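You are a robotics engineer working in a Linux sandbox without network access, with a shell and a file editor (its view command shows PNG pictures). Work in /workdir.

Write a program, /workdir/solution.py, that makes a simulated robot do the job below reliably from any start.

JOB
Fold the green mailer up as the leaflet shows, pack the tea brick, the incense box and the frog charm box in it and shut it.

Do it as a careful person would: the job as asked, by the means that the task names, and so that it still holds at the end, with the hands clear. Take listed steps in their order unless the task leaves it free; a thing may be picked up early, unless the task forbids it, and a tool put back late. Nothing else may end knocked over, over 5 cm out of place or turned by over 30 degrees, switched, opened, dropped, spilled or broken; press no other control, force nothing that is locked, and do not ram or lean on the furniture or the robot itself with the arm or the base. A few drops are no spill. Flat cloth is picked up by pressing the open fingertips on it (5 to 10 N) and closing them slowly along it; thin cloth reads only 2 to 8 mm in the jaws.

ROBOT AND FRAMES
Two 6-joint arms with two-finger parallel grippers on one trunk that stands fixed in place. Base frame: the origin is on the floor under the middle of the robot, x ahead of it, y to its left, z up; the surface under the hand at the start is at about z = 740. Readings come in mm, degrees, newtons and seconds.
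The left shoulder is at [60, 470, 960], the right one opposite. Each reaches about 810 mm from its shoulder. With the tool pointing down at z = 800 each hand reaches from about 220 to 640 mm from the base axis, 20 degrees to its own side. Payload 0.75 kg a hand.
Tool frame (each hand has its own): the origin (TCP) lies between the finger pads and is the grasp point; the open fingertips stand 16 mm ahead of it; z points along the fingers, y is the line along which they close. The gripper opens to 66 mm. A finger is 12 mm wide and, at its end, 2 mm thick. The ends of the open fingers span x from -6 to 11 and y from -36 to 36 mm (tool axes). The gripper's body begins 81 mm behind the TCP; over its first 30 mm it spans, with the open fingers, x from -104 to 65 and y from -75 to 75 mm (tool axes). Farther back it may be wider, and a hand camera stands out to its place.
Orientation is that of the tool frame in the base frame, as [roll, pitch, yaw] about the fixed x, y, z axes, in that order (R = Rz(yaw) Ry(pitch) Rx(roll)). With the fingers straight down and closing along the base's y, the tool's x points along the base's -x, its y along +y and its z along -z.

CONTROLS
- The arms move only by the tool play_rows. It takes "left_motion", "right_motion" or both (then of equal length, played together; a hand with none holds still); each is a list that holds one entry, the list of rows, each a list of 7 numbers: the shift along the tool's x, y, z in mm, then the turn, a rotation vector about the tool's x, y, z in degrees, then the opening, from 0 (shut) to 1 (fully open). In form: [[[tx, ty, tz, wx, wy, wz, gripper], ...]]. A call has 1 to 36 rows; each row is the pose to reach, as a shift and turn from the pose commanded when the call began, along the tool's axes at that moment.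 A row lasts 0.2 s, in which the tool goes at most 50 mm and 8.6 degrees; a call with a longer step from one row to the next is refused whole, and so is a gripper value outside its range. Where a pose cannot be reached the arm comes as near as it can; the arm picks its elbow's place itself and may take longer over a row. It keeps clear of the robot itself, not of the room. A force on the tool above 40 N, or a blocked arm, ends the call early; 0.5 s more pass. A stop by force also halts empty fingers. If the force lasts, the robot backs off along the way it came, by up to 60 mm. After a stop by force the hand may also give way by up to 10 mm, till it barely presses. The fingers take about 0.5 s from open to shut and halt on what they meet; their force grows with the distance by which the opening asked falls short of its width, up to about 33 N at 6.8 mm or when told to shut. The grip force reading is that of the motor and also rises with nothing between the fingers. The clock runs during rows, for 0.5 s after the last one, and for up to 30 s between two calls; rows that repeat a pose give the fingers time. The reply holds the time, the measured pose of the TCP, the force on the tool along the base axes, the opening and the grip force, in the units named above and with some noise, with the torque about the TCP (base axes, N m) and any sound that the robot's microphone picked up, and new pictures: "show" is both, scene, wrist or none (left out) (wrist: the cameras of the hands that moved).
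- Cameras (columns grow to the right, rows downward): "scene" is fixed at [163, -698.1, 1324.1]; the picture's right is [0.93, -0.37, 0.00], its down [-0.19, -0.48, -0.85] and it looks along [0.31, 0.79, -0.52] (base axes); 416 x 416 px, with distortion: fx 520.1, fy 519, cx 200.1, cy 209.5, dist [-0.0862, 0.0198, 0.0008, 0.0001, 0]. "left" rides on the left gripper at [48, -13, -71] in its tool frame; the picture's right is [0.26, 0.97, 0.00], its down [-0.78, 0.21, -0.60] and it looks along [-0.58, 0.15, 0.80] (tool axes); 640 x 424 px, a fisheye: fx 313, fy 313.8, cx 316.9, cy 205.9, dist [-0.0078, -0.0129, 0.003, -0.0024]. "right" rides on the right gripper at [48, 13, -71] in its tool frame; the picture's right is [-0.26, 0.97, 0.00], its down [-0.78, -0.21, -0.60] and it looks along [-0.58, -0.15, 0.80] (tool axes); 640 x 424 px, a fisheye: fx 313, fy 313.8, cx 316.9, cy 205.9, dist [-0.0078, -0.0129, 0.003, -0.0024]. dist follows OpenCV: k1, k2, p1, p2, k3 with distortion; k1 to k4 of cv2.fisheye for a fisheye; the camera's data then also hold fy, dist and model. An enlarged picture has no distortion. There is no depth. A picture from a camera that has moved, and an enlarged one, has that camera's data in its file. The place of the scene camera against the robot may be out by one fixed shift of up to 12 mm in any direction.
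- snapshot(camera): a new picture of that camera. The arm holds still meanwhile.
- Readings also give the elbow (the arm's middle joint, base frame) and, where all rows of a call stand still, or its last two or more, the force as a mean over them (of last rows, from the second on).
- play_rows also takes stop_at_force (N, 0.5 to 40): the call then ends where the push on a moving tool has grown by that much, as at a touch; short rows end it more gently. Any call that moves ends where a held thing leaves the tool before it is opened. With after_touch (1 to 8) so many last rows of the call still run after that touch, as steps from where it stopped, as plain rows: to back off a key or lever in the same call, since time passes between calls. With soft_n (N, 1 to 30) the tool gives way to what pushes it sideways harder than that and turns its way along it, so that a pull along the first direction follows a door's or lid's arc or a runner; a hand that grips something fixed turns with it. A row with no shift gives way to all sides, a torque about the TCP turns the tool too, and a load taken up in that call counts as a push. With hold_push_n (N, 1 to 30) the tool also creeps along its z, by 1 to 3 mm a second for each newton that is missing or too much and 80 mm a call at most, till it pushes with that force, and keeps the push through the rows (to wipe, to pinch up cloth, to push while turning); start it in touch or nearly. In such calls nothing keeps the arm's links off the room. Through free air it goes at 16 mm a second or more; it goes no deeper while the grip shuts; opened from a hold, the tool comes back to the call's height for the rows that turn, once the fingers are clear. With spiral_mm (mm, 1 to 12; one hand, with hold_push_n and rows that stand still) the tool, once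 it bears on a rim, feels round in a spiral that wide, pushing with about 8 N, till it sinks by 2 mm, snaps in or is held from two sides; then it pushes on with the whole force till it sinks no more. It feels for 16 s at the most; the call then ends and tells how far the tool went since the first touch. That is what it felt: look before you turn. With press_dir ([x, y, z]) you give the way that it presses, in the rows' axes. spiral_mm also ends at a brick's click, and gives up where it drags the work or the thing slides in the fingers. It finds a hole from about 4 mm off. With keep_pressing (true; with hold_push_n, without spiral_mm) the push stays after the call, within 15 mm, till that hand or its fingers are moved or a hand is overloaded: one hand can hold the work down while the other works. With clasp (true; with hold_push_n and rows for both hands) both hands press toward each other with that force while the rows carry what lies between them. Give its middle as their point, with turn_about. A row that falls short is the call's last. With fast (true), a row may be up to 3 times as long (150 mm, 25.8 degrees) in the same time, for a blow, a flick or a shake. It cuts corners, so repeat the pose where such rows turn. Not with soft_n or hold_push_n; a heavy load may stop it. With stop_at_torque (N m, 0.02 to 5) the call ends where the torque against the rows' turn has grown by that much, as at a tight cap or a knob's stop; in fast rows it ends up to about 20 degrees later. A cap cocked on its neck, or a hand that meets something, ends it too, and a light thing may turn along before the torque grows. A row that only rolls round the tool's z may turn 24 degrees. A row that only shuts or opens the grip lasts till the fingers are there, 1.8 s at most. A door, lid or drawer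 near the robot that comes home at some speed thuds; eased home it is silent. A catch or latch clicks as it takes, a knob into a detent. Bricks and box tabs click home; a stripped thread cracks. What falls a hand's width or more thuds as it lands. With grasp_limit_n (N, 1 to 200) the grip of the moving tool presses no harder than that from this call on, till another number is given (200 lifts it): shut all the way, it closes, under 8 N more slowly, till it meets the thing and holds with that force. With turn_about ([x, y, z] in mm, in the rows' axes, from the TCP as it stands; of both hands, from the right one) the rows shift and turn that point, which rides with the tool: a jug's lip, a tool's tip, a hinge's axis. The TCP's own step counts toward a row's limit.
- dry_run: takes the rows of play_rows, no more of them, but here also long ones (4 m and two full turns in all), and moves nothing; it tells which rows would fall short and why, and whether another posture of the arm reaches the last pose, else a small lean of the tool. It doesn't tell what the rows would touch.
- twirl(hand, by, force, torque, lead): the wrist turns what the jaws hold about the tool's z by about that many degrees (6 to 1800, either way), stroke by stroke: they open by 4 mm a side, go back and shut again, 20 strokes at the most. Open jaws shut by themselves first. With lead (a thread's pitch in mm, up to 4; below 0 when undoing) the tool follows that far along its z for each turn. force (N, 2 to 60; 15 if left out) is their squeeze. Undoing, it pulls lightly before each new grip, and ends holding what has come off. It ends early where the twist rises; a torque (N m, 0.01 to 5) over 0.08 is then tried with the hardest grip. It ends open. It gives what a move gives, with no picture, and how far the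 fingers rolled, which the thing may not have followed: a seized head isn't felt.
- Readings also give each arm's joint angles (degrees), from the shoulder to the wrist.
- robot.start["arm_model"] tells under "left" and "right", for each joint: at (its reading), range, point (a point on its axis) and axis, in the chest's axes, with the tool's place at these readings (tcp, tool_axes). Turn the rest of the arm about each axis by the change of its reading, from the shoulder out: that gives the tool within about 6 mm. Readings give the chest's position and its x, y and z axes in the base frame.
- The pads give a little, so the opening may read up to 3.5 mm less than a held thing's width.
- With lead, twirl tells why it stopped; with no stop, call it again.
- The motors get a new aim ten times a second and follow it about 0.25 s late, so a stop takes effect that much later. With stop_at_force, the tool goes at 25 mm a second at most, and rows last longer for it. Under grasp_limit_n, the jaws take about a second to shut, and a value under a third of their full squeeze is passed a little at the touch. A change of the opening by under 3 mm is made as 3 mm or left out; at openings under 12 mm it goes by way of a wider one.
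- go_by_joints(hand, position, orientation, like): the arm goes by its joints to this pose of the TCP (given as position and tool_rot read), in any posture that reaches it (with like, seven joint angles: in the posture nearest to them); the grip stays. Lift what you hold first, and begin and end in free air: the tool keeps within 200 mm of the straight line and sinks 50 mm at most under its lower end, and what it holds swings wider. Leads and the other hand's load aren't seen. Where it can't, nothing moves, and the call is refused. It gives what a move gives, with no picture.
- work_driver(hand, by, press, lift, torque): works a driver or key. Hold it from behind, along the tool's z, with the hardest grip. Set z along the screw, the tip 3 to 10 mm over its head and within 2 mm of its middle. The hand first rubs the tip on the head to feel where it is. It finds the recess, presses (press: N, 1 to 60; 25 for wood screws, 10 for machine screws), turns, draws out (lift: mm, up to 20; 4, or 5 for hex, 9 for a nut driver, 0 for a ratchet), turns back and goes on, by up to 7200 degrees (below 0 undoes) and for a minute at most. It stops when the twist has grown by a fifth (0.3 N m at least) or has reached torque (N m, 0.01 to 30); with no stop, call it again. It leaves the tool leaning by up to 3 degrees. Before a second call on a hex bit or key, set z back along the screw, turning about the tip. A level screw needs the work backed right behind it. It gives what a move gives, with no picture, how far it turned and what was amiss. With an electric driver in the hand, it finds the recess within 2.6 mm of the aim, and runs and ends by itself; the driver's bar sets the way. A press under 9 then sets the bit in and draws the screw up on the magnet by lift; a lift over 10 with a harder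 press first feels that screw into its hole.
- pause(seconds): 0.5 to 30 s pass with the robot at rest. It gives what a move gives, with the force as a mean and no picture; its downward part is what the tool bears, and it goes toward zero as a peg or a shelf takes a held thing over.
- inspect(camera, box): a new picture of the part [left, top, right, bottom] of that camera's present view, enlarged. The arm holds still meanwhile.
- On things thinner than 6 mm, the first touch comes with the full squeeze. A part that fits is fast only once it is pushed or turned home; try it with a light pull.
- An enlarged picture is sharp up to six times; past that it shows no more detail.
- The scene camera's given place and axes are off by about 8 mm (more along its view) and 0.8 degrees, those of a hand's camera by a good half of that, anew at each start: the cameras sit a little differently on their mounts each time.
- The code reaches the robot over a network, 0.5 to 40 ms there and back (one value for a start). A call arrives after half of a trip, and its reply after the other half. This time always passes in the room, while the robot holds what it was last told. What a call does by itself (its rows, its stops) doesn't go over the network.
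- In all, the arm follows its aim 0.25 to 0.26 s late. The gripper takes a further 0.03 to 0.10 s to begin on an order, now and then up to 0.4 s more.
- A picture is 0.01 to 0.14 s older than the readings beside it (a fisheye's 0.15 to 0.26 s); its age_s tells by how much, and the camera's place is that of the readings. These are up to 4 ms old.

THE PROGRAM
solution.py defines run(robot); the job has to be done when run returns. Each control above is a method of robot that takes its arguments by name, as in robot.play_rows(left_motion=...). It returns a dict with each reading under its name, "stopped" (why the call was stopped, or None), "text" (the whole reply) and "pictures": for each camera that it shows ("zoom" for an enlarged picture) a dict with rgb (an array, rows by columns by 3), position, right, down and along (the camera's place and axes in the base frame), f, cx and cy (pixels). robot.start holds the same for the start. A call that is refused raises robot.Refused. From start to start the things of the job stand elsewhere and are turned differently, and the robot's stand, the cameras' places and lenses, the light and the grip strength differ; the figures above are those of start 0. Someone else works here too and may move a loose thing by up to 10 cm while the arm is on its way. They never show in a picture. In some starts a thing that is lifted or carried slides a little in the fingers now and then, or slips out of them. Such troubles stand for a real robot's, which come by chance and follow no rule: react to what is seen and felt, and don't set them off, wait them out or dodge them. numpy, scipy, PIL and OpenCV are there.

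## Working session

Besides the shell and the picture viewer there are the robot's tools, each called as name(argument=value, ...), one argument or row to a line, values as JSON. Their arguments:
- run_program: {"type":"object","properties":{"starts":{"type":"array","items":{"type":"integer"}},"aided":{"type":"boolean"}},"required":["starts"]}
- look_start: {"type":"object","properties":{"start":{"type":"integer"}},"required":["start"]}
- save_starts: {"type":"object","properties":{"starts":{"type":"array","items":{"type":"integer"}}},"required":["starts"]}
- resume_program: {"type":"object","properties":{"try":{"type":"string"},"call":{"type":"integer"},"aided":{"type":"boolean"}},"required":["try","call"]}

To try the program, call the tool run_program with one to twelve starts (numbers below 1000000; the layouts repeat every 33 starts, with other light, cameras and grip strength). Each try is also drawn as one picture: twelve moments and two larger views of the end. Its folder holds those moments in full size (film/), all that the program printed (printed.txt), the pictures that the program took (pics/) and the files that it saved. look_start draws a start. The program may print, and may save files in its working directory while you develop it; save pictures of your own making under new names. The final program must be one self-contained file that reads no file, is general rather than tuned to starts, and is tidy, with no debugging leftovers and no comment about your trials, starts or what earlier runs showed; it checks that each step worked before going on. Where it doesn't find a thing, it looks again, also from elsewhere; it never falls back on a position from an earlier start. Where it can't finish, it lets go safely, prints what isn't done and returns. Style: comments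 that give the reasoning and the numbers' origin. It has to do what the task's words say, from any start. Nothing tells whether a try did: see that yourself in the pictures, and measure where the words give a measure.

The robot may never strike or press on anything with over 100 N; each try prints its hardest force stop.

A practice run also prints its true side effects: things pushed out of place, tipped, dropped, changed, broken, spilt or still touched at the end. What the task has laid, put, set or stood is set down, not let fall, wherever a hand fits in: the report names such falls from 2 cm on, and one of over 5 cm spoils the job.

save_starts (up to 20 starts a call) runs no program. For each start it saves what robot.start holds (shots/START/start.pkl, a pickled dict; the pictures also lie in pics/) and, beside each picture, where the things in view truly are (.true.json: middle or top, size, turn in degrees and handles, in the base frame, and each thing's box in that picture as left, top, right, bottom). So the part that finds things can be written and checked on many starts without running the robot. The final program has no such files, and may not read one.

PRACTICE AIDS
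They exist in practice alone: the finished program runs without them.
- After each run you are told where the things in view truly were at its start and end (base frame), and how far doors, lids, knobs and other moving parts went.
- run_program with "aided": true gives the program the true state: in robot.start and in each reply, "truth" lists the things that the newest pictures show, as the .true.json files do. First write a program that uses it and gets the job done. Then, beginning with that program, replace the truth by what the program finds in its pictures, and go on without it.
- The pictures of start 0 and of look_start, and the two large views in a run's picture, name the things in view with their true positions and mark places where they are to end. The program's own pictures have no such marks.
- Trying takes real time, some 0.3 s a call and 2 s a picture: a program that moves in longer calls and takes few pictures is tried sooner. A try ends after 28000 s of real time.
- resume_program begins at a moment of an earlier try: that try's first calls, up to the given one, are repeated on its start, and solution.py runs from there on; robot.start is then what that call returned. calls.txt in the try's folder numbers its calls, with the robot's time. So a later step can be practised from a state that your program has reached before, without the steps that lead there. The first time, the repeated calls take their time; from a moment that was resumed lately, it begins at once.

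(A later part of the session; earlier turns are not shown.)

run_program(
  starts=[0,1,3,7,14,17,23,26],
  aided=true,
)

```text
start 0: the program ran to its end; ended at 1419 s after 487 calls; force stops 2, the hardest at 46 N; side effects: post box front is still touched; picture: runs/081_start0/film.png
truly, at the start (base frame, mm): green mailer middle [309.0, 25.0, 741.0], turned -65.0 degrees; tea brick middle [473.0, 244.0, 748.0], turned -164.0 degrees; green mailer inside top [313.0, 27.0, 743.0], turned -65.0 degrees; incense box middle [494.0, -119.0, 748.0], turned 6.0 degrees; frog charm box middle [559.0, -213.0, 748.0], turned 26.0 degrees; green mailer right inner wall middle [390.0, -152.0, 741.0], turned to -0.0 degrees (shut 90.0, open 0.0); green mailer right wall top middle [375.0, -119.0, 741.0], turned to -0.0 degrees (shut 90.0, open 0.0); green mailer right outer wall middle [360.0, -86.0, 741.0], turned to -0.0 degrees (shut 90.0, open 0.0); green mailer left back ear middle [340.0, 157.0, 741.0], turned to 0.0 degrees (shut 90.0, open 0.0); green mailer left outer wall middle [258.0, 136.0, 741.0], turned to -0.0 degrees (shut 90.0, open 0.0); green mailer back wall middle [386.0, 60.0, 741.0], turned to -0.0 degrees (shut 90.0, open 0.0); green mailer right front ear middle [279.0, -107.0, 741.0], turned to -0.0 degrees (shut 90.0, open 0.0); green mailer left wall top middle [243.0, 169.0, 741.0], turned to -0.0 degrees (shut 90.0, open 0.0); green mailer left lid wing middle [418.0, 186.0, 741.0], turned to 0.0 degrees (shut 90.0, open 0.0); green mailer right back ear middle [429.0, -38.0, 741.0], turned to 0.0 degrees (shut 90.0, open 0.0); green mailer lid middle [461.0, 94.0, 741.0], turned to -0.0 degrees (shut 90.0, open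 0.0)
truly, at the end (base frame, mm): green mailer middle [411.0, 1.0, 742.0], turned -92.0 degrees; tea brick middle [289.0, 309.0, 748.0], turned -89.0 degrees; green mailer inside top [415.0, 1.0, 743.0], turned -92.0 degrees; incense box middle [515.0, -296.0, 748.0], turned -44.0 degrees; frog charm box middle [559.0, -213.0, 748.0], turned 26.0 degrees; green mailer right front ear middle [380.0, -81.0, 773.0], turned to 93.5 degrees (shut 90.0, open 0.0); green mailer front wall middle [361.0, 3.0, 775.0], turned to 90.7 degrees (shut 90.0, open 0.0); green mailer right back ear middle [439.0, -85.0, 775.0], turned to 89.3 degrees (shut 90.0, open 0.0); green mailer right outer wall middle [406.0, -121.0, 742.0], turned to 0.2 degrees (shut 90.0, open 0.0); green mailer back wall middle [465.0, -1.0, 775.0], turned to 84.6 degrees (shut 90.0, open 0.0); green mailer lid middle [473.0, -1.0, 857.0], turned to -0.2 degrees (shut 90.0, open 0.0); green mailer right lid wing middle [469.0, -103.0, 856.0], turned to 0.1 degrees (shut 90.0, open 0.0); green mailer right wall top middle [405.0, -158.0, 742.0], turned to 0.2 degrees (shut 90.0, open 0.0); green mailer left front ear middle [386.0, 86.0, 773.0], turned to 92.6 degrees (shut 90.0, open 0.0); green mailer right inner wall middle [403.0, -194.0, 742.0], turned to 0.1 degrees (shut 90.0, open 0.0); green mailer left outer wall middle [415.0, 115.0, 764.0], turned to 40.8 degrees (shut 90.0, open 0.0)
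truly, parts that move: green mailer right inner wall turns from 90 (shut) to 0 (open) degrees: -0 at the start, -0 to 0.3 on the way, 0.1 at the end; green mailer right wall top turns from 90 (shut) to 0 (open) degrees: -0 at the start, -0.3 to 0.7 on the way, 0.2 at the end; green mailer right outer wall turns from 90 (shut) to 0 (open) degrees: -0 at the start, -0.2 to 1 on the way, 0.2 at the end; green mailer left back ear turns from 90 (shut) to 0 (open) degrees: 0 at the start, -32.2 to 172 on the way, 92.6 at the end; green mailer left outer wall turns from 90 (shut) to 0 (open) degrees: -0 at the start, -3.3 to 90.5 on the way, 40.8 at the end; green mailer back wall turns from 90 (shut) to 0 (open) degrees: -0 at the start, -0 to 150.2 on the way, 84.6 at the end; green mailer right front ear turns from 90 (shut) to 0 (open) degrees: -0 at the start, -29 to 172 on the way, 93.5 at the end; green mailer left wall top turns from 90 (shut) to 0 (open) degrees: -0 at the start, -0.2 to 60.2 on the way, 12.1 at the end
FAIL 487 Trouble('raising the side walls and rolling them in')

start 1: the program ran to its end; ended at 1326 s after 457 calls; force stops 1, the hardest at 44 N; side effects: post box front is still touched; picture: runs/081_start1/film.png
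truly, at the start (base frame, mm): green mailer middle [355.0, 115.0, 741.0], turned -117.0 degrees; tea brick middle [559.0, 344.0, 748.0], turned 152.0 degrees; green mailer inside top [358.0, 113.0, 743.0], turned -117.0 degrees; incense box middle [499.0, -146.0, 748.0], turned -55.0 degrees; frog charm box middle [588.0, -175.0, 748.0], turned -116.0 degrees; green mailer right lid wing middle [457.0, -50.0, 741.0], turned to 0.0 degrees (shut 90.0, open 0.0); green mailer right back ear middle [380.0, -18.0, 741.0], turned to 0.0 degrees (shut 90.0, open 0.0); green mailer right inner wall middle [267.0, -59.0, 741.0], turned to -0.0 degrees (shut 90.0, open 0.0); green mailer right wall top middle [284.0, -27.0, 741.0], turned to -0.0 degrees (shut 90.0, open 0.0); green mailer right outer wall middle [300.0, 6.0, 741.0], turned to -0.0 degrees (shut 90.0, open 0.0); green mailer lid middle [504.0, 40.0, 741.0], turned to -0.0 degrees (shut 90.0, open 0.0); green mailer back wall middle [430.0, 77.0, 741.0], turned to -0.0 degrees (shut 90.0, open 0.0); green mailer left front ear middle [329.0, 248.0, 741.0], turned to -0.0 degrees (shut 90.0, open 0.0); green mailer left outer wall middle [410.0, 224.0, 741.0], turned to -0.0 degrees (shut 90.0, open 0.0); green mailer tuck flap middle [574.0, 5.0, 741.0], turned to -0.0 degrees (shut 90.0, open 0.0); green mailer left wall top middle [426.0, 257.0, 741.0], turned to -0.0 degrees (shut 90.0, open 0.0)
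truly, at the end (base frame, mm): green mailer middle [403.0, 2.0, 741.0], turned -88.0 degrees; tea brick middle [559.0, 344.0, 748.0], turned 152.0 degrees; incense box middle [504.0, -286.0, 748.0], turned 1.0 degrees; frog charm box middle [292.0, -268.0, 748.0], turned -90.0 degrees; green mailer right front ear middle [378.0, -83.0, 773.0], turned to 92.7 degrees (shut 90.0, open 0.0); green mailer front wall middle [353.0, 0.0, 775.0], turned to 90.2 degrees (shut 90.0, open 0.0); green mailer right back ear middle [436.0, -82.0, 775.0], turned to 91.4 degrees (shut 90.0, open 0.0); green mailer right outer wall middle [407.0, -120.0, 742.0], turned to 0.1 degrees (shut 90.0, open 0.0); green mailer back wall middle [456.0, 3.0, 775.0], turned to 85.9 degrees (shut 90.0, open 0.0); green mailer lid middle [462.0, 4.0, 857.0], turned to 0.2 degrees (shut 90.0, open 0.0); green mailer right lid wing middle [465.0, -98.0, 857.0], turned to 0.1 degrees (shut 90.0, open 0.0); green mailer right wall top middle [408.0, -157.0, 742.0], turned to 0.2 degrees (shut 90.0, open 0.0); green mailer left front ear middle [372.0, 86.0, 773.0], turned to 88.8 degrees (shut 90.0, open 0.0); green mailer left inner wall middle [400.0, 102.0, 814.0], turned to 73.1 degrees (shut 90.0, open 0.0); green mailer left back ear middle [431.0, 88.0, 775.0], turned to 88.4 degrees (shut 90.0, open 0.0); green mailer right inner wall middle [409.0, -193.0, 742.0], turned to 0.1 degrees (shut 90.0, open 0.0)
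truly, parts that move: green mailer right lid wing turns from 90 (shut) to 0 (open) degrees: 0 at the start, 0 to 0.1 on the way, 0.1 at the end; green mailer right back ear turns from 90 (shut) to 0 (open) degrees: 0 at the start, -32 to 170.9 on the way, 91.4 at the end; green mailer right inner wall turns from 90 (shut) to 0 (open) degrees: -0 at the start, -0 to 0.2 on the way, 0.1 at the end; green mailer right wall top turns from 90 (shut) to 0 (open) degrees: -0 at the start, -0.2 to 0.2 on the way, 0.2 at the end; green mailer right outer wall turns from 90 (shut) to 0 (open) degrees: -0 at the start, -0 to 0.2 on the way, 0.1 at the end; green mailer lid turns from 90 (shut) to 0 (open) degrees: -0 at the start, -0 to 7.2 on the way, 0.2 at the end; green mailer back wall turns from 90 (shut) to 0 (open) degrees: -0 at the start, -0 to 150 on the way, 85.9 at the end; green mailer left front ear turns from 90 (shut) to 0 (open) degrees: -0 at the start, -26.8 to 172 on the way, 88.8 at the end
FAIL 457 Trouble('raising the side walls and rolling them in')

start 3: the program ran to its end; ended at 1372 s after 465 calls; force stops 1, the hardest at 45 N; side effects: post box front is still touched; picture: runs/081_start3/film.png
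truly, at the start (base frame, mm): green mailer middle [342.0, 55.0, 741.0], turned -109.0 degrees; tea brick middle [579.0, 199.0, 748.0], turned -59.0 degrees; green mailer inside top [346.0, 54.0, 743.0], turned -109.0 degrees; incense box middle [560.0, -176.0, 748.0], turned -109.0 degrees; frog charm box middle [450.0, -203.0, 748.0], turned 82.0 degrees; green mailer right wall top middle [289.0, -94.0, 741.0], turned to -0.0 degrees (shut 90.0, open 0.0); green mailer right inner wall middle [277.0, -128.0, 741.0], turned to -0.0 degrees (shut 90.0, open 0.0); green mailer right outer wall middle [301.0, -60.0, 741.0], turned to -0.0 degrees (shut 90.0, open 0.0); green mailer right back ear middle [384.0, -73.0, 741.0], turned to 0.0 degrees (shut 90.0, open 0.0); green mailer right lid wing middle [465.0, -95.0, 741.0], turned to 0.0 degrees (shut 90.0, open 0.0); green mailer left front ear middle [299.0, 184.0, 741.0], turned to -0.0 degrees (shut 90.0, open 0.0); green mailer left outer wall middle [382.0, 171.0, 741.0], turned to -0.0 degrees (shut 90.0, open 0.0); green mailer right front ear middle [228.0, -18.0, 741.0], turned to -0.0 degrees (shut 90.0, open 0.0); green mailer left wall top middle [394.0, 205.0, 741.0], turned to -0.0 degrees (shut 90.0, open 0.0); green mailer front wall middle [263.0, 83.0, 741.0], turned to 0.0 degrees (shut 90.0, open 0.0); green mailer left inner wall middle [406.0, 239.0, 741.0], turned to -0.0 degrees (shut 90.0, open 0.0)
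truly, at the end (base frame, mm): green mailer middle [407.0, -3.0, 742.0], turned -91.0 degrees; tea brick middle [579.0, 199.0, 748.0], turned -59.0 degrees; green mailer inside top [411.0, -3.0, 743.0], turned -91.0 degrees; incense box middle [544.0, -289.0, 748.0], turned 179.0 degrees; frog charm box middle [294.0, -268.0, 748.0], turned 89.0 degrees; green mailer right front ear middle [377.0, -86.0, 773.0], turned to 92.9 degrees (shut 90.0, open 0.0); green mailer front wall middle [357.0, -2.0, 775.0], turned to 90.9 degrees (shut 90.0, open 0.0); green mailer right back ear middle [436.0, -89.0, 776.0], turned to 89.2 degrees (shut 90.0, open 0.0); green mailer right outer wall middle [404.0, -125.0, 742.0], turned to 0.0 degrees (shut 90.0, open 0.0); green mailer back wall middle [461.0, -5.0, 775.0], turned to 84.0 degrees (shut 90.0, open 0.0); green mailer lid middle [470.0, -5.0, 857.0], turned to -1.1 degrees (shut 90.0, open 0.0); green mailer right lid wing middle [467.0, -106.0, 856.0], turned to 1.3 degrees (shut 90.0, open 0.0); green mailer right wall top middle [403.0, -162.0, 742.0], turned to -0.1 degrees (shut 90.0, open 0.0); green mailer left front ear middle [381.0, 83.0, 773.0], turned to 89.2 degrees (shut 90.0, open 0.0); green mailer left back ear middle [441.0, 81.0, 776.0], turned to 90.2 degrees (shut 90.0, open 0.0); green mailer right inner wall middle [402.0, -198.0, 742.0], turned to 0.1 degrees (shut 90.0, open 0.0)
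truly, parts that move: green mailer right wall top turns from 90 (shut) to 0 (open) degrees: -0 at the start, -0.1 to 0.2 on the way, -0.1 at the end; green mailer right inner wall turns from 90 (shut) to 0 (open) degrees: -0 at the start, -0 to 0.2 on the way, 0.1 at the end; green mailer right outer wall turns from 90 (shut) to 0 (open) degrees: -0 at the start, -0 to 0.5 on the way, 0 at the end; green mailer right back ear turns from 90 (shut) to 0 (open) degrees: 0 at the start, -29.7 to 168.3 on the way, 89.2 at the end; green mailer right lid wing turns from 90 (shut) to 0 (open) degrees: 0 at the start, 0 to 9.2 on the way, 1.3 at the end; green mailer left front ear turns from 90 (shut) to 0 (open) degrees: -0 at the start, -28 to 172 on the way, 89.2 at the end; green mailer left outer wall turns from 90 (shut) to 0 (open) degrees: -0 at the start, -0 to 90.5 on the way, 41.6 at the end; green mailer right front ear turns from 90 (shut) to 0 (open) degrees: -0 at the start, -28 to 172 on the way, 92.9 at the end
FAIL 465 Trouble('raising the side walls and rolling them in')

start 7: the program ran to its end; ended at 1470 s after 511 calls; force stops 1, the hardest at 44 N; side effects: post box front is still touched; picture: runs/081_start7/film.png
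truly, at the start (base frame, mm): green mailer middle [317.0, 63.0, 741.0], turned -125.0 degrees; tea brick middle [414.0, 347.0, 748.0], turned -149.0 degrees; green mailer inside top [320.0, 61.0, 743.0], turned -125.0 degrees; incense box middle [614.0, -191.0, 748.0], turned 3.0 degrees; frog charm box middle [319.0, -303.0, 748.0], turned 161.0 degrees; green mailer right lid wing middle [394.0, -115.0, 741.0], turned to 0.0 degrees (shut 90.0, open 0.0); green mailer right back ear middle [323.0, -72.0, 741.0], turned to 0.0 degrees (shut 90.0, open 0.0); green mailer front wall middle [248.0, 111.0, 741.0], turned to 0.0 degrees (shut 90.0, open 0.0); green mailer lid middle [453.0, -33.0, 741.0], turned to -0.0 degrees (shut 90.0, open 0.0); green mailer left front ear middle [311.0, 198.0, 741.0], turned to -0.0 degrees (shut 90.0, open 0.0); green mailer tuck flap middle [518.0, -78.0, 741.0], turned to -0.0 degrees (shut 90.0, open 0.0); green mailer right front ear middle [188.0, 23.0, 741.0], turned to -0.0 degrees (shut 90.0, open 0.0); green mailer right inner wall middle [205.0, -97.0, 741.0], turned to -0.0 degrees (shut 90.0, open 0.0); green mailer right wall top middle [226.0, -67.0, 741.0], turned to -0.0 degrees (shut 90.0, open 0.0); green mailer left outer wall middle [387.0, 163.0, 741.0], turned to -0.0 degrees (shut 90.0, open 0.0); green mailer right outer wall middle [247.0, -37.0, 741.0], turned to -0.0 degrees (shut 90.0, open 0.0)
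truly, at the end (base frame, mm): green mailer middle [408.0, -3.0, 742.0], turned -91.0 degrees; tea brick middle [539.0, 243.0, 748.0], turned 135.0 degrees; green mailer inside top [412.0, -3.0, 743.0], turned -91.0 degrees; incense box middle [548.0, -293.0, 748.0], turned 0.0 degrees; frog charm box middle [296.0, -300.0, 748.0], turned -91.0 degrees; green mailer right front ear middle [379.0, -87.0, 773.0], turned to 92.6 degrees (shut 90.0, open 0.0); green mailer front wall middle [358.0, -2.0, 775.0], turned to 91.5 degrees (shut 90.0, open 0.0); green mailer right back ear middle [437.0, -89.0, 775.0], turned to 89.7 degrees (shut 90.0, open 0.0); green mailer right outer wall middle [405.0, -125.0, 742.0], turned to 0.0 degrees (shut 90.0, open 0.0); green mailer back wall middle [461.0, -5.0, 775.0], turned to 84.9 degrees (shut 90.0, open 0.0); green mailer lid middle [470.0, -5.0, 857.0], turned to -1.2 degrees (shut 90.0, open 0.0); green mailer right lid wing middle [467.0, -106.0, 856.0], turned to -0.3 degrees (shut 90.0, open 0.0); green mailer right wall top middle [404.0, -162.0, 742.0], turned to 0.1 degrees (shut 90.0, open 0.0); green mailer left front ear middle [383.0, 83.0, 773.0], turned to 87.0 degrees (shut 90.0, open 0.0); green mailer left back ear middle [441.0, 81.0, 775.0], turned to 88.5 degrees (shut 90.0, open 0.0); green mailer right inner wall middle [403.0, -198.0, 742.0], turned to 0.1 degrees (shut 90.0, open 0.0)
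truly, parts that move: green mailer right lid wing turns from 90 (shut) to 0 (open) degrees: 0 at the start, -0.3 to 0.1 on the way, -0.3 at the end; green mailer right back ear turns from 90 (shut) to 0 (open) degrees: 0 at the start, -29.6 to 169.4 on the way, 89.7 at the end; green mailer front wall turns from 90 (shut) to 0 (open) degrees: 0 at the start, 0 to 148.7 on the way, 91.5 at the end; green mailer lid turns from 90 (shut) to 0 (open) degrees: -0 at the start, -1.3 to 7.7 on the way, -1.2 at the end; green mailer left front ear turns from 90 (shut) to 0 (open) degrees: -0 at the start, -27.7 to 172 on the way, 87 at the end; green mailer tuck flap turns from 90 (shut) to 0 (open) degrees: -0 at the start, -18 to 78.1 on the way, 6.1 at the end; green mailer right front ear turns from 90 (shut) to 0 (open) degrees: -0 at the start, -27.7 to 171.9 on the way, 92.6 at the end; green mailer right inner wall turns from 90 (shut) to 0 (open) degrees: -0 at the start, -0 to 0.2 on the way, 0.1 at the end
FAIL 511 Trouble('raising the side walls and rolling them in')

start 14: the program ran to its end; ended at 440 s after 158 calls; force stops 0; side effects: post box is still touched; picture: runs/081_start14/film.png
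truly, at the start (base frame, mm): green mailer middle [336.0, 28.0, 741.0], turned -83.0 degrees; tea brick middle [613.0, 257.0, 748.0], turned -56.0 degrees; green mailer inside top [340.0, 29.0, 743.0], turned -83.0 degrees; incense box middle [611.0, -247.0, 748.0], turned 165.0 degrees; frog charm box middle [409.0, -309.0, 748.0], turned 163.0 degrees; green mailer left outer wall middle [320.0, 149.0, 741.0], turned to -0.0 degrees (shut 90.0, open 0.0); green mailer left wall top middle [316.0, 186.0, 741.0], turned to -0.0 degrees (shut 90.0, open 0.0); green mailer left back ear middle [404.0, 145.0, 741.0], turned to 0.0 degrees (shut 90.0, open 0.0); green mailer left inner wall middle [311.0, 221.0, 741.0], turned to -0.0 degrees (shut 90.0, open 0.0); green mailer left front ear middle [240.0, 124.0, 741.0], turned to -0.0 degrees (shut 90.0, open 0.0); green mailer back wall middle [420.0, 39.0, 741.0], turned to -0.0 degrees (shut 90.0, open 0.0); green mailer front wall middle [253.0, 17.0, 741.0], turned to 0.0 degrees (shut 90.0, open 0.0); green mailer left lid wing middle [487.0, 150.0, 741.0], turned to 0.0 degrees (shut 90.0, open 0.0); green mailer right inner wall middle [361.0, -165.0, 741.0], turned to -0.0 degrees (shut 90.0, open 0.0); green mailer right wall top middle [357.0, -129.0, 741.0], turned to -0.0 degrees (shut 90.0, open 0.0); green mailer lid middle [501.0, 50.0, 741.0], turned to -0.0 degrees (shut 90.0, open 0.0)
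truly, at the end (base frame, mm): green mailer middle [364.0, -11.0, 741.0], turned -46.0 degrees; tea brick middle [613.0, 257.0, 748.0], turned -56.0 degrees; green mailer inside top [367.0, -8.0, 743.0], turned -46.0 degrees; incense box middle [611.0, -247.0, 748.0], turned 165.0 degrees; frog charm box middle [499.0, -313.0, 748.0], turned 180.0 degrees; green mailer back wall middle [425.0, 47.0, 742.0], turned to 0.0 degrees (shut 90.0, open 0.0); green mailer right back ear middle [498.0, -32.0, 742.0], turned to 0.1 degrees (shut 90.0, open 0.0); green mailer right outer wall middle [448.0, -99.0, 742.0], turned to 0.0 degrees (shut 90.0, open 0.0); green mailer front wall middle [304.0, -68.0, 748.0], turned to 11.5 degrees (shut 90.0, open 0.0); green mailer right front ear middle [379.0, -145.0, 748.0], turned to 0.0 degrees (shut 90.0, open 0.0); green mailer right wall top middle [474.0, -126.0, 742.0], turned to 0.2 degrees (shut 90.0, open 0.0); green mailer lid middle [485.0, 104.0, 742.0], turned to -0.0 degrees (shut 90.0, open 0.0); green mailer left back ear middle [350.0, 124.0, 742.0], turned to 0.0 degrees (shut 90.0, open 0.0); green mailer left outer wall middle [280.0, 77.0, 742.0], turned to 0.1 degrees (shut 90.0, open 0.0); green mailer right lid wing middle [554.0, 30.0, 742.0], turned to 0.0 degrees (shut 90.0, open 0.0); green mailer right inner wall middle [499.0, -152.0, 742.0], turned to 0.1 degrees (shut 90.0, open 0.0)
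truly, parts that move: green mailer left outer wall turns from 90 (shut) to 0 (open) degrees: -0 at the start, -0 to 0.1 on the way, 0.1 at the end; green mailer left wall top turns from 90 (shut) to 0 (open) degrees: -0 at the start, -0 to -0 on the way, 0 at the end; green mailer left back ear turns from 90 (shut) to 0 (open) degrees: 0 at the start, -0.1 to 0 on the way, 0 at the end; green mailer left inner wall turns from 90 (shut) to 0 (open) degrees: -0 at the start, -0 to -0 on the way, 0 at the end; green mailer left front ear turns from 90 (shut) to 0 (open) degrees: -0 at the start, -0 to -0 on the way, 0 at the end; green mailer back wall turns from 90 (shut) to 0 (open) degrees: -0 at the start, -0 to -0 on the way, 0 at the end; green mailer front wall turns from 90 (shut) to 0 (open) degrees: 0 at the start, 0 to 31.8 on the way, 11.5 at the end; green mailer left lid wing turns from 90 (shut) to 0 (open) degrees: 0 at the start, 0 to 0 on the way, 0 at the end
FAIL 158 Trouble('lifting the front wall')

start 17: the program ran to its end; ended at 1226 s after 423 calls; force stops 1, the hardest at 43 N; side effects: post box front is still touched; picture: runs/081_start17/film.png
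truly, at the start (base frame, mm): green mailer middle [382.0, -42.0, 741.0], turned -116.0 degrees; tea brick middle [390.0, 269.0, 748.0], turned 23.0 degrees; green mailer inside top [385.0, -43.0, 743.0], turned -116.0 degrees; incense box middle [407.0, -294.0, 748.0], turned 151.0 degrees; frog charm box middle [547.0, -289.0, 748.0], turned -166.0 degrees; green mailer right lid wing middle [486.0, -206.0, 741.0], turned to 0.0 degrees (shut 90.0, open 0.0); green mailer right back ear middle [409.0, -174.0, 741.0], turned to 0.0 degrees (shut 90.0, open 0.0); green mailer right wall top middle [312.0, -184.0, 741.0], turned to -0.0 degrees (shut 90.0, open 0.0); green mailer right outer wall middle [328.0, -151.0, 741.0], turned to -0.0 degrees (shut 90.0, open 0.0); green mailer right inner wall middle [296.0, -217.0, 741.0], turned to -0.0 degrees (shut 90.0, open 0.0); green mailer lid middle [531.0, -115.0, 741.0], turned to -0.0 degrees (shut 90.0, open 0.0); green mailer back wall middle [457.0, -79.0, 741.0], turned to -0.0 degrees (shut 90.0, open 0.0); green mailer left front ear middle [355.0, 91.0, 741.0], turned to -0.0 degrees (shut 90.0, open 0.0); green mailer tuck flap middle [602.0, -149.0, 741.0], turned to -0.0 degrees (shut 90.0, open 0.0); green mailer front wall middle [307.0, -5.0, 741.0], turned to 0.0 degrees (shut 90.0, open 0.0); green mailer left outer wall middle [435.0, 68.0, 741.0], turned to -0.0 degrees (shut 90.0, open 0.0)
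truly, at the end (base frame, mm): green mailer middle [404.0, 6.0, 742.0], turned -87.0 degrees; tea brick middle [525.0, 254.0, 748.0], turned 135.0 degrees; incense box middle [287.0, -319.0, 748.0], turned 91.0 degrees; frog charm box middle [547.0, -289.0, 748.0], turned -166.0 degrees; green mailer right front ear middle [381.0, -80.0, 773.0], turned to 92.9 degrees (shut 90.0, open 0.0); green mailer front wall middle [354.0, 3.0, 775.0], turned to 90.5 degrees (shut 90.0, open 0.0); green mailer right back ear middle [442.0, -78.0, 776.0], turned to 88.8 degrees (shut 90.0, open 0.0); green mailer right outer wall middle [411.0, -116.0, 742.0], turned to 0.2 degrees (shut 90.0, open 0.0); green mailer back wall middle [459.0, 9.0, 775.0], turned to 82.2 degrees (shut 90.0, open 0.0); green mailer right wall top middle [413.0, -153.0, 742.0], turned to -0.1 degrees (shut 90.0, open 0.0); green mailer lid middle [471.0, 9.0, 856.0], turned to -0.2 degrees (shut 90.0, open 0.0); green mailer right lid wing middle [476.0, -92.0, 856.0], turned to 0.1 degrees (shut 90.0, open 0.0); green mailer left front ear middle [371.0, 89.0, 773.0], turned to 89.5 degrees (shut 90.0, open 0.0); green mailer left inner wall middle [399.0, 106.0, 815.0], turned to 70.6 degrees (shut 90.0, open 0.0); green mailer right inner wall middle [416.0, -189.0, 742.0], turned to 0.1 degrees (shut 90.0, open 0.0); green mailer left outer wall middle [398.0, 115.0, 768.0], turned to 52.0 degrees (shut 90.0, open 0.0)
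truly, parts that move: green mailer right lid wing turns from 90 (shut) to 0 (open) degrees: 0 at the start, 0 to 0.1 on the way, 0.1 at the end; green mailer right back ear turns from 90 (shut) to 0 (open) degrees: 0 at the start, -30.9 to 166.8 on the way, 88.8 at the end; green mailer right wall top turns from 90 (shut) to 0 (open) degrees: -0 at the start, -0.1 to 0.2 on the way, -0.1 at the end; green mailer right outer wall turns from 90 (shut) to 0 (open) degrees: -0 at the start, -0 to 0.4 on the way, 0.2 at the end; green mailer right inner wall turns from 90 (shut) to 0 (open) degrees: -0 at the start, -0 to 0.2 on the way, 0.1 at the end; green mailer lid turns from 90 (shut) to 0 (open) degrees: -0 at the start, -0.2 to 7 on the way, -0.2 at the end; green mailer back wall turns from 90 (shut) to 0 (open) degrees: -0 at the start, -0 to 149.7 on the way, 82.2 at the end; green mailer left front ear turns from 90 (shut) to 0 (open) degrees: -0 at the start, -28.8 to 172 on the way, 89.5 at the end
FAIL 423 Trouble('raising the side walls and rolling them in')

start 23: the program ran to its end; ended at 1236 s after 425 calls; force stops 1, the hardest at 42 N; side effects: post box front is still touched; picture: runs/081_start23/film.png
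truly, at the start (base frame, mm): green mailer middle [365.0, 118.0, 741.0], turned -81.0 degrees; tea brick middle [466.0, 354.0, 748.0], turned -22.0 degrees; green mailer inside top [369.0, 118.0, 743.0], turned -81.0 degrees; incense box middle [575.0, -132.0, 748.0], turned 123.0 degrees; frog charm box middle [525.0, -41.0, 748.0], turned -141.0 degrees; green mailer right wall top middle [389.0, -39.0, 741.0], turned to -0.0 degrees (shut 90.0, open 0.0); green mailer right inner wall middle [394.0, -75.0, 741.0], turned to -0.0 degrees (shut 90.0, open 0.0); green mailer right outer wall middle [383.0, -3.0, 741.0], turned to -0.0 degrees (shut 90.0, open 0.0); green mailer left back ear middle [430.0, 236.0, 741.0], turned to 0.0 degrees (shut 90.0, open 0.0); green mailer right front ear middle [299.0, -1.0, 741.0], turned to -0.0 degrees (shut 90.0, open 0.0); green mailer left lid wing middle [514.0, 243.0, 741.0], turned to 0.0 degrees (shut 90.0, open 0.0); green mailer left wall top middle [341.0, 275.0, 741.0], turned to -0.0 degrees (shut 90.0, open 0.0); green mailer left inner wall middle [335.0, 310.0, 741.0], turned to -0.0 degrees (shut 90.0, open 0.0); green mailer left outer wall middle [346.0, 238.0, 741.0], turned to -0.0 degrees (shut 90.0, open 0.0); green mailer right back ear middle [463.0, 24.0, 741.0], turned to 0.0 degrees (shut 90.0, open 0.0); green mailer front wall middle [282.0, 105.0, 741.0], turned to 0.0 degrees (shut 90.0, open 0.0)
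truly, at the end (base frame, mm): green mailer middle [405.0, -15.0, 741.0], turned -94.0 degrees; tea brick middle [289.0, 333.0, 748.0], turned -91.0 degrees; incense box middle [575.0, -132.0, 748.0], turned 123.0 degrees; frog charm box middle [542.0, -235.0, 748.0], turned 134.0 degrees; green mailer right front ear middle [372.0, -97.0, 773.0], turned to 93.6 degrees (shut 90.0, open 0.0); green mailer front wall middle [355.0, -12.0, 775.0], turned to 91.6 degrees (shut 90.0, open 0.0); green mailer right back ear middle [430.0, -103.0, 775.0], turned to 88.9 degrees (shut 90.0, open 0.0); green mailer right outer wall middle [397.0, -137.0, 742.0], turned to 0.1 degrees (shut 90.0, open 0.0); green mailer back wall middle [458.0, -19.0, 775.0], turned to 85.5 degrees (shut 90.0, open 0.0); green mailer lid middle [464.0, -19.0, 857.0], turned to -0.4 degrees (shut 90.0, open 0.0); green mailer right lid wing middle [458.0, -121.0, 856.0], turned to 0.1 degrees (shut 90.0, open 0.0); green mailer left front ear middle [383.0, 71.0, 773.0], turned to 89.0 degrees (shut 90.0, open 0.0); green mailer left inner wall middle [411.0, 85.0, 815.0], turned to 71.8 degrees (shut 90.0, open 0.0); green mailer left back ear middle [441.0, 68.0, 775.0], turned to 89.0 degrees (shut 90.0, open 0.0); green mailer right inner wall middle [392.0, -210.0, 742.0], turned to 0.1 degrees (shut 90.0, open 0.0); green mailer left outer wall middle [411.0, 93.0, 768.0], turned to 52.1 degrees (shut 90.0, open 0.0)
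truly, parts that move: green mailer right wall top turns from 90 (shut) to 0 (open) degrees: -0 at the start, -0.3 to 0.8 on the way, 0.6 at the end; green mailer right inner wall turns from 90 (shut) to 0 (open) degrees: -0 at the start, -0 to 0.3 on the way, 0.1 at the end; green mailer right outer wall turns from 90 (shut) to 0 (open) degrees: -0 at the start, -0.1 to 0.3 on the way, 0.1 at the end; green mailer left back ear turns from 90 (shut) to 0 (open) degrees: 0 at the start, -30.5 to 171.6 on the way, 89 at the end; green mailer right front ear turns from 90 (shut) to 0 (open) degrees: -0 at the start, -28.6 to 172 on the way, 93.6 at the end; green mailer left lid wing turns from 90 (shut) to 0 (open) degrees: 0 at the start, 0 to 0.1 on the way, 0 at the end; green mailer left wall top turns from 90 (shut) to 0 (open) degrees: -0 at the start, -2.9 to 60.7 on the way, 31.9 at the end; green mailer left inner wall turns from 90 (shut) to 0 (open) degrees: -0 at the start, -0 to 125.8 on the way, 71.8 at the end
FAIL 425 Trouble('raising the side walls and rolling them in')

start 26: the program ran to its end; ended at 1312 s after 453 calls; force stops 1, the hardest at 44 N; side effects: post box front is still touched; picture: runs/081_start26/film.png
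truly, at the start (base frame, mm): green mailer middle [270.0, -117.0, 741.0], turned -104.0 degrees; tea brick middle [521.0, 165.0, 748.0], turned -107.0 degrees; green mailer inside top [274.0, -118.0, 743.0], turned -104.0 degrees; incense box middle [504.0, -309.0, 748.0], turned 30.0 degrees; frog charm box middle [329.0, -368.0, 748.0], turned 126.0 degrees; green mailer left outer wall middle [298.0, 1.0, 741.0], turned to -0.0 degrees (shut 90.0, open 0.0); green mailer left wall top middle [307.0, 37.0, 741.0], turned to -0.0 degrees (shut 90.0, open 0.0); green mailer left inner wall middle [315.0, 72.0, 741.0], turned to -0.0 degrees (shut 90.0, open 0.0); green mailer left front ear middle [214.0, 6.0, 741.0], turned to -0.0 degrees (shut 90.0, open 0.0); green mailer right lid wing middle [407.0, -255.0, 741.0], turned to 0.0 degrees (shut 90.0, open 0.0); green mailer left back ear middle [375.0, -33.0, 741.0], turned to 0.0 degrees (shut 90.0, open 0.0); small teal cup middle [400.0, -550.0, 759.0], turned -90.0 degrees; small white cup middle [490.0, -550.0, 759.0], turned -90.0 degrees; green mailer front wall middle [188.0, -98.0, 741.0], turned to 0.0 degrees (shut 90.0, open 0.0); green mailer right back ear middle [325.0, -241.0, 741.0], turned to 0.0 degrees (shut 90.0, open 0.0); green mailer back wall middle [351.0, -137.0, 741.0], turned to -0.0 degrees (shut 90.0, open 0.0)
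truly, at the end (base frame, mm): green mailer middle [398.0, -3.0, 741.0], turned -90.0 degrees; tea brick middle [529.0, 248.0, 748.0], turned -46.0 degrees; incense box middle [504.0, -309.0, 748.0], turned 30.0 degrees; frog charm box middle [290.0, -322.0, 748.0], turned 89.0 degrees; green mailer right front ear middle [369.0, -87.0, 773.0], turned to 92.8 degrees (shut 90.0, open 0.0); green mailer front wall middle [348.0, -3.0, 775.0], turned to 91.3 degrees (shut 90.0, open 0.0); green mailer right back ear middle [427.0, -88.0, 775.0], turned to 90.3 degrees (shut 90.0, open 0.0); green mailer right outer wall middle [397.0, -125.0, 742.0], turned to 0.2 degrees (shut 90.0, open 0.0); green mailer back wall middle [450.0, -4.0, 775.0], turned to 86.7 degrees (shut 90.0, open 0.0); green mailer right lid wing middle [454.0, -105.0, 857.0], turned to 0.1 degrees (shut 90.0, open 0.0); green mailer lid middle [455.0, -4.0, 857.0], turned to -0.1 degrees (shut 90.0, open 0.0); green mailer left front ear middle [371.0, 82.0, 773.0], turned to 89.0 degrees (shut 90.0, open 0.0); green mailer left inner wall middle [398.0, 97.0, 815.0], turned to 70.1 degrees (shut 90.0, open 0.0); green mailer left back ear middle [428.0, 81.0, 775.0], turned to 89.8 degrees (shut 90.0, open 0.0); green mailer right inner wall middle [396.0, -198.0, 742.0], turned to 0.1 degrees (shut 90.0, open 0.0); green mailer left outer wall middle [398.0, 106.0, 768.0], turned to 52.0 degrees (shut 90.0, open 0.0)
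truly, parts that move: green mailer left outer wall turns from 90 (shut) to 0 (open) degrees: -0 at the start, -1.6 to 90.8 on the way, 52 at the end; green mailer left wall top turns from 90 (shut) to 0 (open) degrees: -0 at the start, -0.2 to 61 on the way, 33.6 at the end; green mailer left inner wall turns from 90 (shut) to 0 (open) degrees: -0 at the start, -0 to 123.3 on the way, 70.1 at the end; green mailer left front ear turns from 90 (shut) to 0 (open) degrees: -0 at the start, -25.3 to 172 on the way, 89 at the end; green mailer right lid wing turns from 90 (shut) to 0 (open) degrees: 0 at the start, 0 to 0.1 on the way, 0.1 at the end; green mailer left back ear turns from 90 (shut) to 0 (open) degrees: 0 at the start, -35.2 to 169.5 on the way, 89.8 at the end; green mailer front wall turns from 90 (shut) to 0 (open) degrees: 0 at the start, 0 to 147.9 on the way, 91.3 at the end; green mailer right back ear turns from 90 (shut) to 0 (open) degrees: 0 at the start, -35.2 to 170.6 on the way, 90.3 at the end
FAIL 453 Trouble('raising the side walls and rolling them in')
```

```bash
cd /workdir
sed -n '/== mark fold_ears/,$p' runs/081_start1/trace.txt | cut -c1-200 | head -60; echo; sed -n '/== mark make_room/,$p' runs/081_start14/trace.txt | cut -c1-170 | grep -v -E "choose|press"
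```

```text
330 == mark fold_ears t 962.4
330 # raising the side walls and rolling them in 1 stage 0 [0, 0, 0, 0] m 402 3 1 
330      choose (90, 0) 32.0
334      pin [12. 10.  3.] [ 0.2  0.1 -1. ] 18.2
339      press [ 4.  5. 22.]
345      press [ 1. -0.  8.]
348    loaded at 23 208 4 miss -0.4 5.9 -1.1 F -1 13 9 gap 33.9 | oF -0 -7 23 | m 402.8 2.8 0.7 0.0 
349    up at 21 154 69 miss -1.8 -3.8 -1.3 F 1 -2 1 gap 0.6 | oF 0 -7 23 | m 402.7 1.9 -0.1 0.0 I+=42
354 # raising the side walls and rolling them in 1 stage 1 [1, 0, 0, 0] m 402 2 0 
354      choose (-90, 0) 32.0
356      pin [  6. -40.   3.] [ 0.2 -0.1 -1. ] 20.3
361      press [ 5.  6. 26.]
364    cam at -12 148 50 miss -1.6 1.7 -0.6 F -1 1 -1 gap 45.8 | oF 4 4 25 | m 403.8 2.8 -0.0 0.0 S+=5 T+=7 I+=66
365    pinched at -9 168 49 miss 1.3 -1.4 1.6 F 2 -2 -0 gap 1.9 | oF 4 3 25 | m 403.8 2.4 0.1 0.0 S+=7
366    pulled at -11 122 105 miss -0.9 1.3 -4.4 F 1 0 -5 gap 1.9 | oF 2 3 26 | m 403.4 2.6 0.3 0.0 S+=62 T+=0 I+=28
370 # raising the side walls and rolling them in 1 stage 2 [1, 1, 0, 0] m 402 3 1 S+=28
376      choose (-90, 0, 0, -10) 32.0
376      choose (90, 0, -46) 14.2
381    front held at -39 207 236 miss 0.2 -0.2 1.0 F 1 -0 -1 gap 65.9 | oF -1 3 7 | m 400.4 2.3 0.9 0.0 front=90
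382      choose (-90, 0, 0, -10) 32.0
385    stop at -9 68 87 miss 1.3 0.9 1.2 F 0 1 1 gap 0.0 | oF -1 1 7 | m 400.8 1.4 0.7 0.0 S+=90 T+=10 I+=64
389    ironed at -20 52 71 miss -10.0 -6.4 -2.3 F 0 -5 16 gap 0.0 | oF -0 2 6 | m 400.8 1.4 0.7 0.0 back=76 BE+=127 S+=83 I+=103
392 # raising the side walls and rolling them in 1 stage 3 [1, 1, 1, 0] m 400 1 1 back=74 BE+=91 S+=39
395    stood at 2 96 65 miss -0.4 0.4 3.4 F -3 4 1 gap 65.9 | oF 0 1 7 | m 400.6 1.4 0.9 0.0 S+=90 T+=7 I+=89
396 ! ['stopped in row 21 (left hand): the held thing left the tool; the commanded pose is now the measured one']
399    over at 3 82 32 miss 2.6 -1.6 6.2 F -1 2 2 gap 14.1 | oF -2 -5 8 | m 400.8 1.2 0.7 0.0 T+=50 I+=122
400    squeezed at 4 83 31 miss 3.5 0.0 5.7 F 1 1 9 gap 9.6 | oF -0 -1 6 | m 401.4 1.0 0.2 0.0 FE+=90 T+=55
401    down at 0 85 20 miss 0.5 1.4 -5.4 F 5 -5 16 gap 8.3 | oF -2 -1 7 | m 401.4 1.0 0.2 0.0 T+=58
408 # raising the side walls and rolling them in 1 stage 3 [1, 1, 1, 1] m 400 2 1 BE+=87 I+=70
411    stood at 3 97 62 miss 0.2 1.7 0.1 F -2 1 0 gap 65.9 | oF -1 -1 8 | m 400.2 2.6 1.3 0.0 BE+=92 S+=70 T+=35 I+=78
412 ! ['stops so far: 1, the hardest at 44 N', 'stopped in row 18 (left hand): the force on the tool passed its limit at 44 N (the readings are from after the stop); the commanded pose is now the meas
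414 TROUBLE Trouble('a move was cut short: stopped in row 18 (left hand): the force on the tool passed its limit at 44 N (the readings are from after the stop); the commanded pose is now the measured 
415 ! ['stops so far: 1, the hardest at 44 N']
416 ! ['stops so far: 1, the hardest at 44 N']
417 ! ['stops so far: 1, the hardest at 44 N']
418 ! ['stops so far: 1, the hardest at 44 N']
419 ! ['stops so far: 1, the hardest at 44 N']
420 ! ['stops so far: 1, the hardest at 44 N']
421 ! ['stops so far: 1, the hardest at 44 N']
422 ! ['stops so far: 1, the hardest at 44 N']
423 ! ['stops so far: 1, the hardest at 44 N']
425 ! ['stops so far: 1, the hardest at 44 N']
427 # raising the side walls and rolling them in 1 stage 2 [1, 1, 1, 2] m 403 2 1 FE+=92 BE+=94 S+=51 T+=14 I+=70
427      choose (-90, 0, 0, -25) 32.0
427      choose (90, 0, -40) 18.1
428 ! ['stops so far: 1, the hardest at 44 N']
430 ! ['stops so far: 1, the hardest at 44 N']
431 ! ['stops so far: 1, the hardest at 44 N']
432 ! ['stops so far: 1, the hardest at 44 N']
432    front held at -37 208 236 miss 0.0 0.7 1.2 F 1 1 1 gap 64.0 | oF 1 1 7 | m 402.7 3.1 2.2 0.0 back=84
433      choose (180, 0, 0, -25) 29.5
434 ! ['stops so far: 1, the hardest at 44 N']
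435 ! ['stops so far: 1, the hardest at 44 N']
436 ! ['stops so far: 1, the hardest at 44 N']
436    stop at -26 68 86 miss -1.0 0.3 0.3 F -3 1 0 gap 0.0 | oF -0 1 6 | m 402.6 3.0 2.2 0.0 S+=69 T+=17 I+=80
437 ! ['stops so far: 1, the hardest at 44 N']
438 ! ['stops so far: 1, the hardest at 44 N']
439 ! ['stops so far: 1, the hardest at 44 N']
440 ! ['stops so far: 1, the hardest at 44 N']
440    ironed at -28 58 70 miss -3.4 0.0 -3.5 F 1 1 20 gap 0.0 | oF 1 1 7 | m 402.6 2.8 2.2 0.0 BE+=100 T+=26 I+=90

100 == mark make_room t 276.4
102 # lifting the front wall -1 stage 0 [0] m 351 -8 44 
102      pin [22. 35.  3.] [-0.5  0.3 -0.8] 50.0
115    loaded at -97 48 3 miss -4.5 1.4 -0.8 F -16 -0 19 gap 38.9 | oF 6 5 23 | m 363.0 -12.6 43.0 0.0 
116    up at -69 48 48 miss 4.3 2.0 -3.0 F 1 -0 -1 gap 15.1 | oF 7 2 24 | m 364.0 -11.8 43.4 0.0 front=4
120 # lifting the front wall -1 stage 0 [1] m 353 -9 44 
128    loaded at -92 47 6 miss 1.7 1.2 0.7 F -10 -1 3 gap 50.9 | oF 9 -1 23 | m 363.6 -11.8 43.3 0.0 
129    up at -83 47 35 miss -9.0 1.1 -12.0 F -13 -1 4 gap 50.1 | oF 9 1 24 | m 363.6 -11.8 43.3 0.0 front=32
133 # lifting the front wall -1 stage 0 [2] m 353 -9 44 front=11
141    loaded at -94 46 4 miss -3.4 1.5 -0.2 F -22 0 12 gap 38.7 | oF 10 -1 23 | m 363.6 -11.6 43.2 0.0 
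142    up at -86 45 24 miss -14.1 1.3 -15.0 F -22 -0 8 gap 40.0 | oF 10 -1 24 | m 364.0 -11.0 43.5 0.0 front=29
146 # lifting the front wall -1 stage 0 [3] m 353 -8 44 front=11
153    loaded at -95 47 4 miss -2.4 1.2 0.6 F -24 0 12 gap 37.5 | oF 12 7 22 | m 364.0 -11.2 43.5 0.0 
154    up at -88 47 24 miss -13.5 1.2 -14.3 F -27 1 7 gap 38.1 | oF 12 5 24 | m 364.2 -11.0 43.7 0.0 front=29
158 # lifting the front wall -1 stage 0 [4] m 353 -8 44 front=12
158 TROUBLE Trouble('lifting the front wall') ['trial:1849', 'raise_walls:1687', 'achieve:1633']
```

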